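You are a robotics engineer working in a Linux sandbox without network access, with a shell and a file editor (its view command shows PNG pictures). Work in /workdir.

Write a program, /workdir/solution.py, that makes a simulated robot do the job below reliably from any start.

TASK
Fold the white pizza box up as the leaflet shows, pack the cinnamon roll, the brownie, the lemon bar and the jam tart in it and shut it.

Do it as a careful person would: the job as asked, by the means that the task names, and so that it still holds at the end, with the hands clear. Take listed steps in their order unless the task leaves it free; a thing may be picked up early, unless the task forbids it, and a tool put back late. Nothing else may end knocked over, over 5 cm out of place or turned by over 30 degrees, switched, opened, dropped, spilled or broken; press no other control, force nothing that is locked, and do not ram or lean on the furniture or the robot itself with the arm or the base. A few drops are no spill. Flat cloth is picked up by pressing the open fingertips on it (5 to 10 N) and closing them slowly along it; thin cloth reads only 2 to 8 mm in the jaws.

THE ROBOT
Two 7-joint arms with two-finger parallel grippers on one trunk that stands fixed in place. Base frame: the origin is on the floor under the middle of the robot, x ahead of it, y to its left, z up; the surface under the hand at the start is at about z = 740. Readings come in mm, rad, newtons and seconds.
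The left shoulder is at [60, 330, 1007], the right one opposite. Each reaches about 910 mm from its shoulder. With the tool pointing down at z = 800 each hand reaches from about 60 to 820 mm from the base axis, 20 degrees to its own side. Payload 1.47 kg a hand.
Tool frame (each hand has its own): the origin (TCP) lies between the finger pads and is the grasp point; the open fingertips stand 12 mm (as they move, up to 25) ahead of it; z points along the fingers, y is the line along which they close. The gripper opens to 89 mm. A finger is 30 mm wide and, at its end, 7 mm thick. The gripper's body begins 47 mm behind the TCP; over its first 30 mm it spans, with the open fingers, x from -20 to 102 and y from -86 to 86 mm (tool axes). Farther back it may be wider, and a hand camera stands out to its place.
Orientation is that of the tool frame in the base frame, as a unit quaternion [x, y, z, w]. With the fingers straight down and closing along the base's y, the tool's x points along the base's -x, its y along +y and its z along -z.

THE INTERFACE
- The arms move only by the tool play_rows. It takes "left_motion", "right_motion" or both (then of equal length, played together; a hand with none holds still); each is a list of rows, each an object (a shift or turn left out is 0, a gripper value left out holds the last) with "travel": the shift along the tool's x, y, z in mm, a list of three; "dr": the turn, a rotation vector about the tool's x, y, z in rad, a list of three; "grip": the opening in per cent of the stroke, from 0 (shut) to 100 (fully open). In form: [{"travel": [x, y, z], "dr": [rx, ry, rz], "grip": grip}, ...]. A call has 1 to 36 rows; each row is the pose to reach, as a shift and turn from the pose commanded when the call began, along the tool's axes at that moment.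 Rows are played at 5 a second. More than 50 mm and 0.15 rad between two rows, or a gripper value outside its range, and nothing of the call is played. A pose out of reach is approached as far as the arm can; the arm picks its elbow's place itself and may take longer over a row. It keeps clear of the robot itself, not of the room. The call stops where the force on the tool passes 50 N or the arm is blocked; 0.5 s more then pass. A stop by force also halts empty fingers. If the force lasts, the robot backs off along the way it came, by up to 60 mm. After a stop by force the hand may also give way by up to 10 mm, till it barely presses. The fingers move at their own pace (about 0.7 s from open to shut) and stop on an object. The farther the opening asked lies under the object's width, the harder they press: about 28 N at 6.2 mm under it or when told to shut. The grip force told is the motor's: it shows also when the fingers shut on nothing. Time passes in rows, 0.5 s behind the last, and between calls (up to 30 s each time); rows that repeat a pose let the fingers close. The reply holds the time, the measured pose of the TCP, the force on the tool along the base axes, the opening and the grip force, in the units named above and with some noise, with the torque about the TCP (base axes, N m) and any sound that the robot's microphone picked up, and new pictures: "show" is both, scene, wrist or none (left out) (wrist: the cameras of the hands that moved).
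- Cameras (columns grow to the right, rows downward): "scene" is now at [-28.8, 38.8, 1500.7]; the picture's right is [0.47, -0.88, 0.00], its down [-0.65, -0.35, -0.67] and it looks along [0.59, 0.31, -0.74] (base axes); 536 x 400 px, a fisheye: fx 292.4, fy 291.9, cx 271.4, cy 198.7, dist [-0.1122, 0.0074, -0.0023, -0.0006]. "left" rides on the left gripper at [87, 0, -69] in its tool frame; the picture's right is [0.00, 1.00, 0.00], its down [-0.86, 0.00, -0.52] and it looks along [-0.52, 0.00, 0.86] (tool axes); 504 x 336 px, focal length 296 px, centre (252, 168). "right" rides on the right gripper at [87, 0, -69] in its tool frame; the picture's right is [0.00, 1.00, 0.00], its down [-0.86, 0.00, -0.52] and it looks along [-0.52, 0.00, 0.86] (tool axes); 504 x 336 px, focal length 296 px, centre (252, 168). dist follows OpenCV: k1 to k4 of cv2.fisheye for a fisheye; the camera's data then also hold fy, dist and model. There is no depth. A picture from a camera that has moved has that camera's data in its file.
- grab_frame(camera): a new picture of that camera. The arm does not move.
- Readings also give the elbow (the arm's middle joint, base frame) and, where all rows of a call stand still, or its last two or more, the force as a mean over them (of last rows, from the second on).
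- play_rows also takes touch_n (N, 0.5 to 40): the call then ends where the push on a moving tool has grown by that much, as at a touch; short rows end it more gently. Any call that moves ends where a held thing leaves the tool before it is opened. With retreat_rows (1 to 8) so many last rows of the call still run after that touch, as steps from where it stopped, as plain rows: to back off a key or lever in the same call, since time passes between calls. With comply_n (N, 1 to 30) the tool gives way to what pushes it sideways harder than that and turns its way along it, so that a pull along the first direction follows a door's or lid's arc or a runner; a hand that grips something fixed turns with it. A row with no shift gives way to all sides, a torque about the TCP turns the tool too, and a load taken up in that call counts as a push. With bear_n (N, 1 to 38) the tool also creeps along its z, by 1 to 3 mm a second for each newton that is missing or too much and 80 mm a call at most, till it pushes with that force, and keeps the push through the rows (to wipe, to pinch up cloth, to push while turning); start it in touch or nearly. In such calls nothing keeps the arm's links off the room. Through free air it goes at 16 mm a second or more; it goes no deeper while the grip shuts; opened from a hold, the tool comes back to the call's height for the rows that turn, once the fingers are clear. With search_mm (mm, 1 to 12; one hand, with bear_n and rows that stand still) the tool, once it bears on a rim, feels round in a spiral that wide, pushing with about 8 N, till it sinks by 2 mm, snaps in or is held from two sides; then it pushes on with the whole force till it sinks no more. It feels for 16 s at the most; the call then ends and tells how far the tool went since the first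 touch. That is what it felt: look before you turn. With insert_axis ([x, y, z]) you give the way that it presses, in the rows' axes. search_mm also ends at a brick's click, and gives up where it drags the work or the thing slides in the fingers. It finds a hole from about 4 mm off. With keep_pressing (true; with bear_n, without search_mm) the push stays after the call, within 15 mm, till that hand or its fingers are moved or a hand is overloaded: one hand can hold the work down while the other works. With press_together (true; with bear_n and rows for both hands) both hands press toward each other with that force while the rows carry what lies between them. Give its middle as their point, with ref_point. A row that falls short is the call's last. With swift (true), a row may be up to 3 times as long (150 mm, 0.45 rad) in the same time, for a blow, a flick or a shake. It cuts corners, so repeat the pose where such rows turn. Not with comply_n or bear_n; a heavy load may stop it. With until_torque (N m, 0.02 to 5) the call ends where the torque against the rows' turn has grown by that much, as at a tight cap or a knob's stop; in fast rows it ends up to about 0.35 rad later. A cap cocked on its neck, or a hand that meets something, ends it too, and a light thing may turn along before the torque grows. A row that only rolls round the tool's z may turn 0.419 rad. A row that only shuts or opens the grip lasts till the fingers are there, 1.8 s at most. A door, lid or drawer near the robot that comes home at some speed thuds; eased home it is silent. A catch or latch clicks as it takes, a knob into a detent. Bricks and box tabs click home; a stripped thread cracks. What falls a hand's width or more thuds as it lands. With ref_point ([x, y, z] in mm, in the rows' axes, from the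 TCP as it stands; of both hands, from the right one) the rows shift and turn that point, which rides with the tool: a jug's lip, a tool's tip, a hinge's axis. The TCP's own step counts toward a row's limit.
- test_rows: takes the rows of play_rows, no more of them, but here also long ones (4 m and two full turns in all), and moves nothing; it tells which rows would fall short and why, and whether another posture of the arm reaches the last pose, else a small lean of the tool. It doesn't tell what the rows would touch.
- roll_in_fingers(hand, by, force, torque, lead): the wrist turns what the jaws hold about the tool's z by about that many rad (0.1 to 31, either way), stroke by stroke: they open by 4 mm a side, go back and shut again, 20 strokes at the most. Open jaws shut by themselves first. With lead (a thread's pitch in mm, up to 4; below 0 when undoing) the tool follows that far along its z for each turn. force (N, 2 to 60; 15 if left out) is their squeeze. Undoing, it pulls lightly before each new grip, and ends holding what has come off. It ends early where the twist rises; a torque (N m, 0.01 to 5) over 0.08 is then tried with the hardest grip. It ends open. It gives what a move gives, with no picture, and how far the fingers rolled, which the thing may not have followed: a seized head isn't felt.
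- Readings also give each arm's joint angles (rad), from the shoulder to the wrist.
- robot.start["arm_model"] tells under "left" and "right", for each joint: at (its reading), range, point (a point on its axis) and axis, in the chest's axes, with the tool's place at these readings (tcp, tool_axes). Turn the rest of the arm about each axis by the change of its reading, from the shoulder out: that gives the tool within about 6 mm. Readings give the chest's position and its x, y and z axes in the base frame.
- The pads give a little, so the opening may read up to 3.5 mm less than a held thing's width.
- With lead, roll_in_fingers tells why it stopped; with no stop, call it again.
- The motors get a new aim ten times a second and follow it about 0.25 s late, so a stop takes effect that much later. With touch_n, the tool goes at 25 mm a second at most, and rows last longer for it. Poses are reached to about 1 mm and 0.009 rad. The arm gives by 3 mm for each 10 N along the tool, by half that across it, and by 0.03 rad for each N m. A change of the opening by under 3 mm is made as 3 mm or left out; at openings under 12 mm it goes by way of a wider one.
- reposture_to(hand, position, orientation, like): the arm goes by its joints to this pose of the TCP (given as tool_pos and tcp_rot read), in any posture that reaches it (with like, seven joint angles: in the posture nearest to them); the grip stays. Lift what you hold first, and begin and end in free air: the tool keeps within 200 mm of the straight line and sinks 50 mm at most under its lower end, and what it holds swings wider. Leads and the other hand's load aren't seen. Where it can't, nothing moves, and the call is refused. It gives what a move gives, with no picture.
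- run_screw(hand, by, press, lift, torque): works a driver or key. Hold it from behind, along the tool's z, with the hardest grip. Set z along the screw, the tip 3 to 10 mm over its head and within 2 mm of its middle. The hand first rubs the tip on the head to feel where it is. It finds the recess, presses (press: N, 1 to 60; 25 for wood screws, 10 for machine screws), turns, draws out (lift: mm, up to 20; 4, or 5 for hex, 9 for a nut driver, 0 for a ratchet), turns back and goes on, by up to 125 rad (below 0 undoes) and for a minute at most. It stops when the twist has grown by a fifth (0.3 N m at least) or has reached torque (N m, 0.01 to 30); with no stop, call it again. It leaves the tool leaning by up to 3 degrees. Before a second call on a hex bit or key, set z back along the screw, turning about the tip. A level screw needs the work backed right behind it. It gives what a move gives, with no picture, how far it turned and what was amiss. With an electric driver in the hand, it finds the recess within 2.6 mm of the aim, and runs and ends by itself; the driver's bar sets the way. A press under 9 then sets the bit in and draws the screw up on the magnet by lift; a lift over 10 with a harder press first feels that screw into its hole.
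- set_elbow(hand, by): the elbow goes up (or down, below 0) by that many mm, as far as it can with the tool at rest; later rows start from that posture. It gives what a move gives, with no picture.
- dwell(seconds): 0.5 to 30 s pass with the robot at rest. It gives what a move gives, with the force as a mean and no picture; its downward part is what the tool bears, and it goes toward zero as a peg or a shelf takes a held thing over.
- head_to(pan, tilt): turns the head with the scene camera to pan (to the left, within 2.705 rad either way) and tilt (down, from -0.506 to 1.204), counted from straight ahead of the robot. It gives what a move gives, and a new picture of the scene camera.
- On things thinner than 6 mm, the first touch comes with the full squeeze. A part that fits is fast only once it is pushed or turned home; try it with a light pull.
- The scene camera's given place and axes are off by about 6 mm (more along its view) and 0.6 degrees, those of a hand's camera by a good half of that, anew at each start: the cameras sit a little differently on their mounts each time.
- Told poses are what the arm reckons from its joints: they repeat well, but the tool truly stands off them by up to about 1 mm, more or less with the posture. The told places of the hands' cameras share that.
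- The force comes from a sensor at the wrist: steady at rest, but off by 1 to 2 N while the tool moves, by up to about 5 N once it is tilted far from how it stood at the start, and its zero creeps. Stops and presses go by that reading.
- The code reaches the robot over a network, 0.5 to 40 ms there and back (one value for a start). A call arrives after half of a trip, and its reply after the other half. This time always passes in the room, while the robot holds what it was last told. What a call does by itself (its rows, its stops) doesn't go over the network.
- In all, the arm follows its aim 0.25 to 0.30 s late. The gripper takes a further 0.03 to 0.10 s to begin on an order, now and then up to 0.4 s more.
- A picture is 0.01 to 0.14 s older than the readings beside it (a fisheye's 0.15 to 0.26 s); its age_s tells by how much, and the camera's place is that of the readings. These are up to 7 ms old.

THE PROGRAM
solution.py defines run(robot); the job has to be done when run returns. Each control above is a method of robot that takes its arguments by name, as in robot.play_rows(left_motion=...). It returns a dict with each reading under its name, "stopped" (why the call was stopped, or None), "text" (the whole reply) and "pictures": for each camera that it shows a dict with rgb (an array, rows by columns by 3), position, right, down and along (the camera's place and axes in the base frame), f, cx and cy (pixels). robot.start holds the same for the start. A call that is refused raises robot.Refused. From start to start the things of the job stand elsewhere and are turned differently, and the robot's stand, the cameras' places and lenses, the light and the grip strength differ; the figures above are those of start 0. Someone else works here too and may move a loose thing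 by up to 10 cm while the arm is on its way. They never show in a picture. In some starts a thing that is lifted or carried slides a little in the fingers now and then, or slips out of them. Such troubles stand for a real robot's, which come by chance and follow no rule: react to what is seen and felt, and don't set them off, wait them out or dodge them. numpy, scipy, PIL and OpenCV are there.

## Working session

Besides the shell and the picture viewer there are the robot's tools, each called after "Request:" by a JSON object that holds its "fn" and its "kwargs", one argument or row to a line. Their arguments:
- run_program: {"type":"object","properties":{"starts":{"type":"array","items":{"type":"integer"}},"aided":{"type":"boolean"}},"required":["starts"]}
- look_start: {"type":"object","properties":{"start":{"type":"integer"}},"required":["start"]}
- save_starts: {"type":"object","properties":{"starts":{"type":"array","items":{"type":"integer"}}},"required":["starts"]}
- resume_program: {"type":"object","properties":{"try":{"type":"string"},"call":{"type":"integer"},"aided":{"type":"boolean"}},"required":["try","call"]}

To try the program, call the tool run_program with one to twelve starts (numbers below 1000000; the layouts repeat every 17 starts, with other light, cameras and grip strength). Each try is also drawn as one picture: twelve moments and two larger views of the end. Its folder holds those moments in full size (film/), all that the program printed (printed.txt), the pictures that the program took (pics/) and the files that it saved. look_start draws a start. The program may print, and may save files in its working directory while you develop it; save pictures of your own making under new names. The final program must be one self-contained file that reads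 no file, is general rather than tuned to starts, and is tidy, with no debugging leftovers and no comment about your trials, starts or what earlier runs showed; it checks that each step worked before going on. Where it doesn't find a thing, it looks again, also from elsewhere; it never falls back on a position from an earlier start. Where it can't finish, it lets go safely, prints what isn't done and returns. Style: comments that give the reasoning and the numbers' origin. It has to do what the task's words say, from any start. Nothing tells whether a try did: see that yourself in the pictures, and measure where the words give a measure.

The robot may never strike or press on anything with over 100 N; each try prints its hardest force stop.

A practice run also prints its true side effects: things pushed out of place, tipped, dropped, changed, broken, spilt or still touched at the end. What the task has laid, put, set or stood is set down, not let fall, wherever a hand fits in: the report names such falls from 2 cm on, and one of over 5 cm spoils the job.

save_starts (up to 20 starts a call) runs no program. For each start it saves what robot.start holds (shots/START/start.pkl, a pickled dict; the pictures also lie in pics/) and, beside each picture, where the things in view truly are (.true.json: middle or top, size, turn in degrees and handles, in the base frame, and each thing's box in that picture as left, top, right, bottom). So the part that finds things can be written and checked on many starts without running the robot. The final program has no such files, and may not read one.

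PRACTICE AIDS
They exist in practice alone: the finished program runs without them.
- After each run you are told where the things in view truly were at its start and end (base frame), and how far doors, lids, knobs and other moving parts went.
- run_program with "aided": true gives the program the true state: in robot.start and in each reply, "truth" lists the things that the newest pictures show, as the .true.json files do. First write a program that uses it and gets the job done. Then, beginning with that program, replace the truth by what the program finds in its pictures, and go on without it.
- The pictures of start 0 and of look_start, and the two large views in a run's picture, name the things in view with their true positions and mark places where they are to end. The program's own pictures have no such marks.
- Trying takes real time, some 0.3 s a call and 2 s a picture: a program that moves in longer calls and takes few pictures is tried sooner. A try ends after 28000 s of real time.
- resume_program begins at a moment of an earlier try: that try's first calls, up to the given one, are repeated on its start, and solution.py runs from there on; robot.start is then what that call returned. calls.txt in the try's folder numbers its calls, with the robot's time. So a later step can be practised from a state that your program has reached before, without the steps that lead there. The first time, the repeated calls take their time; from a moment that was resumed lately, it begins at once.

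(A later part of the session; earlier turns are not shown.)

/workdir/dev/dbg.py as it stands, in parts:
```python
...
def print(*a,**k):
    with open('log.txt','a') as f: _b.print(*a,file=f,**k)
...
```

Request:
{"fn": "run_program", "kwargs": {
  "starts": [110,111,112,114,116],
  "aided": false
}}

```text
start 110: the program ran to its end; ended at 955 s after 534 calls; force stops 0; side effects: none; picture: runs/089_start110/film.png
truly, at the start (base frame, mm): white pizza box middle [425.0, 164.0, 741.0], turned -29.0 degrees; cinnamon roll middle [427.0, -193.0, 758.0], turned 128.0 degrees; white pizza box inside top [426.0, 165.0, 743.0], turned -29.0 degrees; brownie middle [451.0, -83.0, 755.0], turned 133.0 degrees; lemon bar middle [495.0, -140.0, 755.0], turned 124.0 degrees; jam tart middle [383.0, -136.0, 754.0], turned 128.0 degrees; baking tin middle [439.0, -138.0, 744.0], turned 128.0 degrees; white pizza box right side middle [517.0, 112.0, 741.0], turned to 0.0 degrees (shut 90.0, open 0.0); white pizza box back wall middle [479.0, 260.0, 741.0], turned to -0.0 degrees (shut 90.0, open 0.0); white pizza box left side middle [334.0, 215.0, 741.0], turned to 0.0 degrees (shut 90.0, open 0.0); white pizza box front wall middle [371.0, 67.0, 741.0], turned to -0.0 degrees (shut 90.0, open 0.0); white pizza box wall top middle [358.0, 44.0, 741.0], turned to -0.0 degrees (shut 90.0, open 0.0); white pizza box right back ear middle [570.0, 208.0, 741.0], turned to 0.0 degrees (shut 90.0, open 0.0); white pizza box right front ear middle [462.0, 14.0, 741.0], turned to -0.0 degrees (shut 90.0, open 0.0); white pizza box left back ear middle [388.0, 311.0, 741.0], turned to 0.0 degrees (shut 90.0, open 0.0); white pizza box left front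 ear middle [279.0, 117.0, 741.0], turned to -0.0 degrees (shut 90.0, open 0.0)
truly, at the end (base frame, mm): baking tin middle [439.0, -138.0, 744.0], turned 128.0 degrees; white pizza box left back ear middle [375.0, 226.0, 765.0], turned to 89.4 degrees (shut 90.0, open 0.0); white pizza box back wall middle [431.0, 230.0, 765.0], turned to 87.4 degrees (shut 90.0, open 0.0)
truly, parts that move: white pizza box right side turns from 90 (shut) to 0 (open) degrees: 0 at the start, 0 to 143.5 on the way, 89.3 at the end; white pizza box back wall turns from 90 (shut) to 0 (open) degrees: -0 at the start, -2 to 90.6 on the way, 87.4 at the end; white pizza box left side turns from 90 (shut) to 0 (open) degrees: 0 at the start, 0 to 146.8 on the way, 89.3 at the end; white pizza box front wall turns from 90 (shut) to 0 (open) degrees: -0 at the start, -0.7 to 90.7 on the way, 89.4 at the end; white pizza box wall top turns from 90 (shut) to 0 (open) degrees: -0 at the start, -0.1 to 98 on the way, 90.9 at the end; white pizza box right back ear turns from 90 (shut) to 0 (open) degrees: 0 at the start, -20.3 to 148.1 on the way, 89.4 at the end; white pizza box right front ear turns from 90 (shut) to 0 (open) degrees: -0 at the start, -20.4 to 157.7 on the way, 89.6 at the end; white pizza box left back ear turns from 90 (shut) to 0 (open) degrees: 0 at the start, -28.2 to 145.8 on the way, 89.4 at the end
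The box is folded, packed and shut.

start 111: the program ran to its end; ended at 894 s after 506 calls; force stops 0; side effects: none; picture: runs/089_start111/film.png
truly, at the start (base frame, mm): white pizza box middle [447.0, 170.0, 741.0], turned -3.0 degrees; cinnamon roll middle [409.0, -151.0, 758.0], turned 76.0 degrees; white pizza box inside top [447.0, 171.0, 743.0], turned -3.0 degrees; brownie middle [509.0, -102.0, 755.0], turned 81.0 degrees; lemon bar middle [492.0, -172.0, 755.0], turned 72.0 degrees; jam tart middle [426.0, -81.0, 754.0], turned 76.0 degrees; white pizza box front wall middle [442.0, 60.0, 741.0], turned to -0.0 degrees (shut 90.0, open 0.0); white pizza box left side middle [342.0, 174.0, 741.0], turned to 0.0 degrees (shut 90.0, open 0.0); baking tin middle [459.0, -127.0, 744.0], turned 76.0 degrees; white pizza box right side middle [552.0, 165.0, 741.0], turned to 0.0 degrees (shut 90.0, open 0.0); white pizza box wall top middle [441.0, 33.0, 741.0], turned to -0.0 degrees (shut 90.0, open 0.0); white pizza box back wall middle [452.0, 280.0, 741.0], turned to -0.0 degrees (shut 90.0, open 0.0); white pizza box left front ear middle [337.0, 62.0, 741.0], turned to -0.0 degrees (shut 90.0, open 0.0); white pizza box inner wall middle [439.0, 6.0, 741.0], turned to 0.0 degrees (shut 90.0, open 0.0); white pizza box right front ear middle [547.0, 53.0, 741.0], turned to -0.0 degrees (shut 90.0, open 0.0); white pizza box left back ear middle [347.0, 284.0, 741.0], turned to 0.0 degrees (shut 90.0, open 0.0)
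truly, at the end (base frame, mm): baking tin middle [459.0, -127.0, 744.0], turned 76.0 degrees; white pizza box left back ear middle [377.0, 232.0, 765.0], turned to 89.4 degrees (shut 90.0, open 0.0); white pizza box back wall middle [433.0, 235.0, 765.0], turned to 87.3 degrees (shut 90.0, open 0.0); airlock bell middle [470.0, -730.0, 761.0], turned -90.0 degrees
truly, parts that move: white pizza box front wall turns from 90 (shut) to 0 (open) degrees: -0 at the start, -1.4 to 90.6 on the way, 89.4 at the end; white pizza box left side turns from 90 (shut) to 0 (open) degrees: 0 at the start, 0 to 146.6 on the way, 89.2 at the end; white pizza box right side turns from 90 (shut) to 0 (open) degrees: 0 at the start, 0 to 142.9 on the way, 89.6 at the end; white pizza box wall top turns from 90 (shut) to 0 (open) degrees: -0 at the start, -0 to 98 on the way, 86.9 at the end; white pizza box back wall turns from 90 (shut) to 0 (open) degrees: -0 at the start, -1.9 to 90.5 on the way, 87.3 at the end; white pizza box left front ear turns from 90 (shut) to 0 (open) degrees: -0 at the start, -27.9 to 156.7 on the way, 89.6 at the end; white pizza box inner wall turns from 90 (shut) to 0 (open) degrees: 0 at the start, 0 to 101.5 on the way, 92.3 at the end; white pizza box right front ear turns from 90 (shut) to 0 (open) degrees: -0 at the start, -18.9 to 158.2 on the way, 89.6 at the end
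The box is folded, packed and shut.

start 112: the program ran to its end; ended at 916 s after 519 calls; force stops 0; side effects: none; picture: runs/089_start112/film.png
truly, at the start (base frame, mm): white pizza box middle [371.0, 221.0, 741.0], turned -39.0 degrees; cinnamon roll middle [408.0, -97.0, 758.0], turned -46.0 degrees; white pizza box inside top [373.0, 223.0, 743.0], turned -39.0 degrees; brownie middle [395.0, -209.0, 755.0], turned -41.0 degrees; lemon bar middle [346.0, -157.0, 755.0], turned -50.0 degrees; jam tart middle [457.0, -149.0, 754.0], turned -46.0 degrees; baking tin middle [402.0, -153.0, 744.0], turned -46.0 degrees; white pizza box back wall middle [441.0, 307.0, 741.0], turned to -0.0 degrees (shut 90.0, open 0.0); white pizza box right side middle [453.0, 155.0, 741.0], turned to 0.0 degrees (shut 90.0, open 0.0); white pizza box right back ear middle [522.0, 240.0, 741.0], turned to 0.0 degrees (shut 90.0, open 0.0); white pizza box left side middle [290.0, 288.0, 741.0], turned to 0.0 degrees (shut 90.0, open 0.0); white pizza box front wall middle [302.0, 136.0, 741.0], turned to -0.0 degrees (shut 90.0, open 0.0); white pizza box left back ear middle [359.0, 373.0, 741.0], turned to 0.0 degrees (shut 90.0, open 0.0); white pizza box right front ear middle [382.0, 68.0, 741.0], turned to -0.0 degrees (shut 90.0, open 0.0); white pizza box wall top middle [285.0, 115.0, 741.0], turned to -0.0 degrees (shut 90.0, open 0.0); white pizza box left front ear middle [219.0, 200.0, 741.0], turned to -0.0 degrees (shut 90.0, open 0.0)
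truly, at the end (base frame, mm): baking tin middle [402.0, -153.0, 744.0], turned -46.0 degrees; white pizza box back wall middle [429.0, 283.0, 765.0], turned to 87.4 degrees (shut 90.0, open 0.0); white pizza box lid middle [428.0, 202.0, 788.0], turned to 93.2 degrees (shut 90.0, open 0.0); white pizza box left lid wing middle [350.0, 201.0, 769.0], turned to 89.3 degrees (shut 90.0, open 0.0); white pizza box left side middle [346.0, 197.0, 765.0], turned to 89.3 degrees (shut 90.0, open 0.0)
truly, parts that move: white pizza box back wall turns from 90 (shut) to 0 (open) degrees: -0 at the start, -1.9 to 90.6 on the way, 87.4 at the end; white pizza box right side turns from 90 (shut) to 0 (open) degrees: 0 at the start, 0 to 144.3 on the way, 89.3 at the end; white pizza box right back ear turns from 90 (shut) to 0 (open) degrees: 0 at the start, -22.6 to 147.6 on the way, 89.4 at the end; white pizza box left side turns from 90 (shut) to 0 (open) degrees: 0 at the start, 0 to 146.7 on the way, 89.3 at the end; white pizza box front wall turns from 90 (shut) to 0 (open) degrees: -0 at the start, -0.8 to 90.6 on the way, 89.4 at the end; white pizza box left back ear turns from 90 (shut) to 0 (open) degrees: 0 at the start, -27.9 to 149.9 on the way, 89.4 at the end; white pizza box right front ear turns from 90 (shut) to 0 (open) degrees: -0 at the start, -22.6 to 156.1 on the way, 89.6 at the end; white pizza box wall top turns from 90 (shut) to 0 (open) degrees: -0 at the start, -0.1 to 97.9 on the way, 86.1 at the end
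Packing the lemon bar: it is no longer where it was
The box is folded, packed and shut.

start 114: the program ran to its end; ended at 883 s after 490 calls; force stops 0; side effects: none; picture: runs/089_start114/film.png
truly, at the start (base frame, mm): white pizza box middle [439.0, 46.0, 741.0], turned 11.0 degrees; cinnamon roll middle [393.0, -344.0, 758.0], turned 85.0 degrees; white pizza box inside top [439.0, 48.0, 743.0], turned 11.0 degrees; brownie middle [486.0, -281.0, 755.0], turned 90.0 degrees; lemon bar middle [479.0, -353.0, 755.0], turned 81.0 degrees; jam tart middle [400.0, -273.0, 754.0], turned 85.0 degrees; white pizza box right side middle [543.0, 66.0, 741.0], turned to 0.0 degrees (shut 90.0, open 0.0); white pizza box back wall middle [419.0, 155.0, 741.0], turned to -0.0 degrees (shut 90.0, open 0.0); white pizza box front wall middle [460.0, -62.0, 741.0], turned to -0.0 degrees (shut 90.0, open 0.0); white pizza box right back ear middle [522.0, 173.0, 741.0], turned to 0.0 degrees (shut 90.0, open 0.0); white pizza box left side middle [336.0, 27.0, 741.0], turned to 0.0 degrees (shut 90.0, open 0.0); white pizza box right front ear middle [563.0, -45.0, 741.0], turned to -0.0 degrees (shut 90.0, open 0.0); white pizza box wall top middle [465.0, -88.0, 741.0], turned to -0.0 degrees (shut 90.0, open 0.0); white pizza box left back ear middle [316.0, 135.0, 741.0], turned to 0.0 degrees (shut 90.0, open 0.0); white pizza box inner wall middle [470.0, -115.0, 741.0], turned to 0.0 degrees (shut 90.0, open 0.0); white pizza box left front ear middle [357.0, -84.0, 741.0], turned to -0.0 degrees (shut 90.0, open 0.0)
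truly, at the end (base frame, mm): baking tin middle [440.0, -313.0, 744.0], turned 85.0 degrees; white pizza box left back ear middle [380.0, 266.0, 765.0], turned to 89.4 degrees (shut 90.0, open 0.0); white pizza box back wall middle [435.0, 268.0, 765.0], turned to 87.4 degrees (shut 90.0, open 0.0)
truly, parts that move: white pizza box right side turns from 90 (shut) to 0 (open) degrees: 0 at the start, 0 to 143.2 on the way, 89.4 at the end; white pizza box back wall turns from 90 (shut) to 0 (open) degrees: -0 at the start, -1.9 to 90.6 on the way, 87.4 at the end; white pizza box front wall turns from 90 (shut) to 0 (open) degrees: -0 at the start, -1.9 to 90.6 on the way, 89.4 at the end; white pizza box right back ear turns from 90 (shut) to 0 (open) degrees: 0 at the start, -19.7 to 144.9 on the way, 89.4 at the end; white pizza box left side turns from 90 (shut) to 0 (open) degrees: 0 at the start, 0 to 147.4 on the way, 89.3 at the end; white pizza box right front ear turns from 90 (shut) to 0 (open) degrees: -0 at the start, -19.7 to 157.6 on the way, 89.6 at the end; white pizza box wall top turns from 90 (shut) to 0 (open) degrees: -0 at the start, -0.1 to 97.9 on the way, 87.8 at the end; white pizza box left back ear turns from 90 (shut) to 0 (open) degrees: 0 at the start, -30.6 to 146.5 on the way, 89.4 at the end
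The box is folded, packed and shut.

start 116: the program ran to its end; ended at 934 s after 521 calls; force stops 0; side effects: none; picture: runs/089_start116/film.png
truly, at the start (base frame, mm): white pizza box middle [422.0, 226.0, 741.0], turned -7.0 degrees; cinnamon roll middle [369.0, -111.0, 758.0], turned 18.0 degrees; white pizza box inside top [422.0, 227.0, 743.0], turned -7.0 degrees; brownie middle [464.0, -171.0, 755.0], turned 23.0 degrees; lemon bar middle [395.0, -193.0, 755.0], turned 14.0 degrees; jam tart middle [437.0, -90.0, 754.0], turned 18.0 degrees; white pizza box front wall middle [409.0, 116.0, 741.0], turned to -0.0 degrees (shut 90.0, open 0.0); white pizza box wall top middle [406.0, 89.0, 741.0], turned to -0.0 degrees (shut 90.0, open 0.0); white pizza box left front ear middle [304.0, 126.0, 741.0], turned to -0.0 degrees (shut 90.0, open 0.0); white pizza box inner wall middle [403.0, 63.0, 741.0], turned to 0.0 degrees (shut 90.0, open 0.0); baking tin middle [416.0, -141.0, 744.0], turned 18.0 degrees; white pizza box left side middle [317.0, 238.0, 741.0], turned to 0.0 degrees (shut 90.0, open 0.0); white pizza box right front ear middle [513.0, 102.0, 741.0], turned to -0.0 degrees (shut 90.0, open 0.0); white pizza box right side middle [526.0, 214.0, 741.0], turned to 0.0 degrees (shut 90.0, open 0.0); white pizza box back wall middle [434.0, 335.0, 741.0], turned to -0.0 degrees (shut 90.0, open 0.0); white pizza box left back ear middle [330.0, 347.0, 741.0], turned to 0.0 degrees (shut 90.0, open 0.0)
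truly, at the end (base frame, mm): baking tin middle [416.0, -141.0, 744.0], turned 18.0 degrees; airlock bell middle [470.0, -680.0, 761.0], turned -90.0 degrees; white pizza box back wall middle [432.0, 235.0, 765.0], turned to 87.4 degrees (shut 90.0, open 0.0)
truly, parts that move: white pizza box front wall turns from 90 (shut) to 0 (open) degrees: -0 at the start, -3.2 to 90.7 on the way, 89.4 at the end; white pizza box wall top turns from 90 (shut) to 0 (open) degrees: -0 at the start, -0.1 to 97.9 on the way, 88.3 at the end; white pizza box left front ear turns from 90 (shut) to 0 (open) degrees: -0 at the start, -46.3 to 161.1 on the way, 89.6 at the end; white pizza box inner wall turns from 90 (shut) to 0 (open) degrees: 0 at the start, 0 to 108.3 on the way, 90.8 at the end; white pizza box left side turns from 90 (shut) to 0 (open) degrees: 0 at the start, 0 to 151.2 on the way, 89.3 at the end; white pizza box right front ear turns from 90 (shut) to 0 (open) degrees: -0 at the start, -24.1 to 155.3 on the way, 89.6 at the end; white pizza box right side turns from 90 (shut) to 0 (open) degrees: 0 at the start, 0 to 144.8 on the way, 89.6 at the end; white pizza box back wall turns from 90 (shut) to 0 (open) degrees: -0 at the start, -1.9 to 90.5 on the way, 87.4 at the end
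Packing the lemon bar: it is no longer where it was
The box is folded, packed and shut.
```

```bash
cd /workdir && ls runs/089_start110 runs/089_start110/film && ls runs/089_start110/pics | tail -20 && ls dev | head -80 && grep -l "end_0" dev/* 2>/dev/null | head; python3 -c "
from PIL import Image
print(Image.open('dev/end_088.png').size, Image.open('runs/089_start110/film.png').size)"
```

```text
runs/089_start110:
calls.txt
film
film.png
pics
printed.txt
solution.py

runs/089_start110/film:
00_0s.png
01_29s.png
02_73s.png
03_103s.png
04_144s.png
05_234s.png
06_326s.png
07_501s.png
08_594s.png
09_697s.png
10_858s.png
11_955s.png
473_right.json
473_right.png
493_right.json
493_right.png
497_right.json
497_right.png
501_right.json
501_right.png
522_right.json
522_right.png
526_right.json
526_right.png
530_right.json
530_right.png
551_right.json
551_right.png
581_left.json
581_left.png
585_left.json
585_left.png
a.png
air.py
air2.py
air3.py
air4.py
b.png
brief.sh
build.sh
dbg.py
drop.sh
end_088.png
endmont.py
final_079.py
final_088.py
fing.py
g1.py
g2.py
gaps.py
gaps2.py
gx.sh
gy.sh
hinge.py
kin.py
l.sh
last.sh
lib0.py
lib1.py
lifts.py
logp.py
m0.png
m1.png
mk.sh
mont.py
off.py
p62.py
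parts_060
parts_064
parts_071
parts_079
parts_088
r.py
r_air.py
r_air2.py
r_front.py
r_full.py
r_lid.py
r_lift.py
reach.py
rect.py
res.pkl
res.sh
sim.py
sum.sh
t1.py
t2.py
tab.py
tops.py
v1.py
v2.py
v3.py
v4.py
v5.py
v6.py
v7.py
v8.py
vis.py
x35.py
x37.py
x38.py
x45.py
x46.py
(1512, 1008) (1280, 1000)
```

View /workdir/runs/089_start110/film.png

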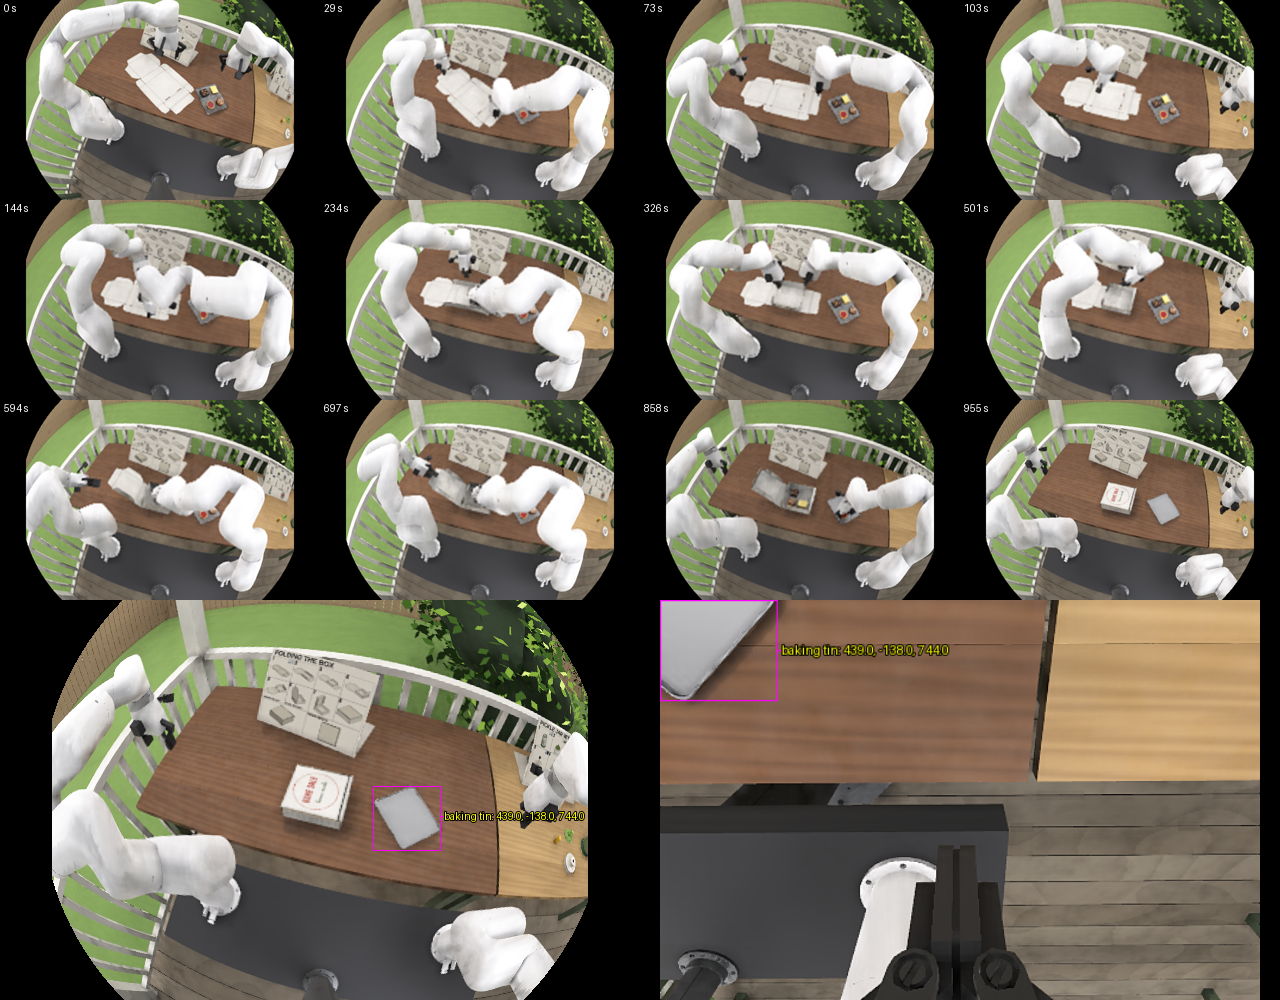

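```bash
cd /workdir && cat dev/endmont.py; for s in 110 111 112 114 116; do echo == $s; cat runs/089_start$s/printed.txt; ls runs/089_start$s/pics | grep png | tail -4 | tr '\n' ' '; echo; done
```

```text
import sys,glob,os
from PIL import Image,ImageDraw
ds=sorted(glob.glob(f'/workdir/runs/{sys.argv[1]}_start*'))
num=lambda f:int(os.path.basename(f).split('_')[0])
W,Hh=252,168
M=Image.new('RGB',(W*6,Hh*((len(ds)+1)//2)))
for k,d in enumerate(ds):
    R=sorted(glob.glob(d+'/pics/*_right.png'),key=num); L=sorted(glob.glob(d+'/pics/*_left.png'),key=num)
    for j,f in enumerate((R[-1],L[-2],L[-1])):
        im=Image.open(f).convert('RGB')
        im=im.crop((102,0,432,220)) if j==0 else im.crop((102,20,432,240)) if j==1 else im
        im=im.resize((W,Hh)); ImageDraw.Draw(im).text((3,3),d.split('start')[-1],fill=(255,255,0))
        M.paste(im,((k%2*3+j)*W,k//2*Hh))
M.save('/workdir/dev/end_%s.png'%sys.argv[1])
== 110
The box is folded, packed and shut.
530_right.png 551_right.png 581_left.png 585_left.png 
== 111
The box is folded, packed and shut.
501_right.png 522_right.png 553_left.png 557_left.png 
== 112
Packing the lemon bar: it is no longer where it was
The box is folded, packed and shut.
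514_right.png 534_right.png 566_left.png 570_left.png 
== 114
The box is folded, packed and shut.
483_right.png 503_right.png 536_left.png 540_left.png 
== 116
Packing the lemon bar: it is no longer where it was
The box is folded, packed and shut.
517_right.png 538_right.png 569_left.png 573_left.png 
```

```bash
cd /workdir && python3 - <<'E'
import glob,os
from PIL import Image,ImageDraw
ds=sorted(glob.glob('runs/089_start*'))
num=lambda f:int(os.path.basename(f).split('_')[0])
W,H=378,252
M=Image.new('RGB',(W*4,H*len(ds)))
for k,d in enumerate(ds):
    R=sorted(glob.glob(d+'/pics/*_right.png'),key=num); L=sorted(glob.glob(d+'/pics/*_left.png'),key=num)
    ims=[Image.open(f).convert('RGB') for f in (R[-1],L[-2],L[-1])]
    ims.append(Image.open(d+'/film.png').convert('RGB').crop((0,600,640,1000)))
    for j,im in enumerate(ims):
        im=im.resize((W,H)); ImageDraw.Draw(im).text((3,3),d.split('start')[-1],fill=(255,255,0))
        M.paste(im,(j*W,k*H))
M.save('dev/end_089.png')
E
```

```text
(no output)
```

View /workdir/dev/end_089.png

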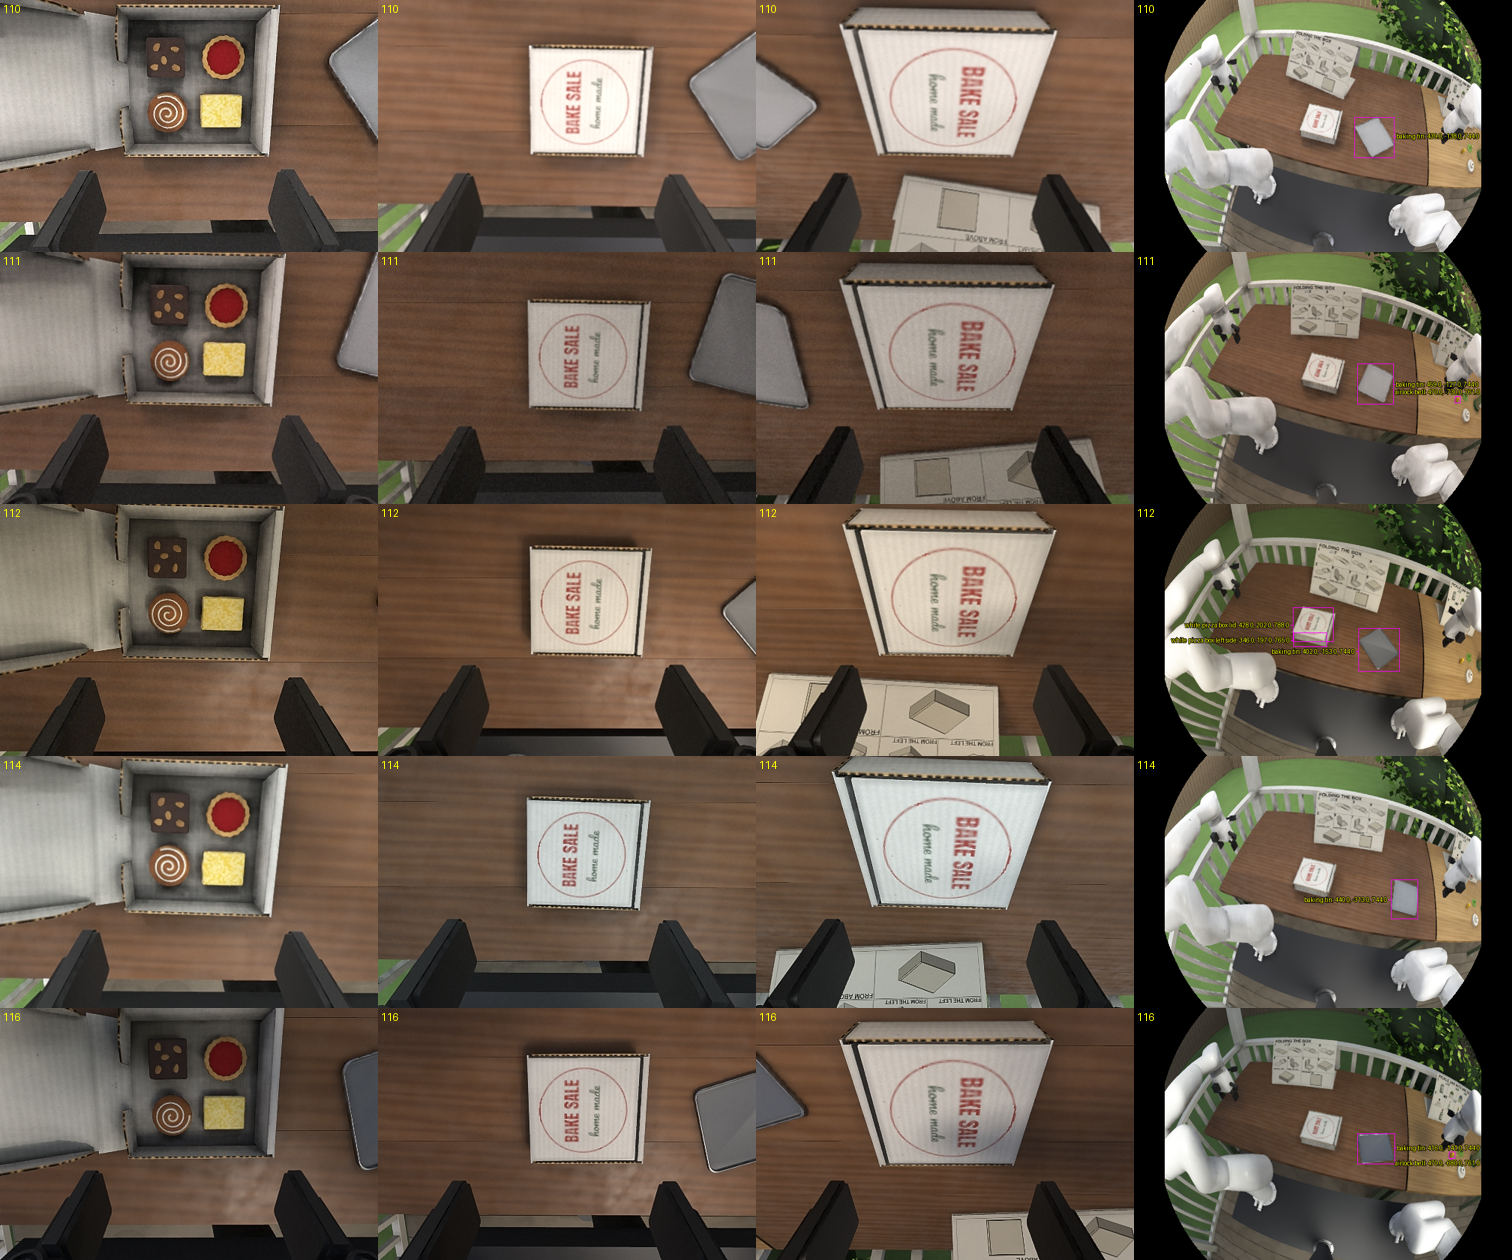

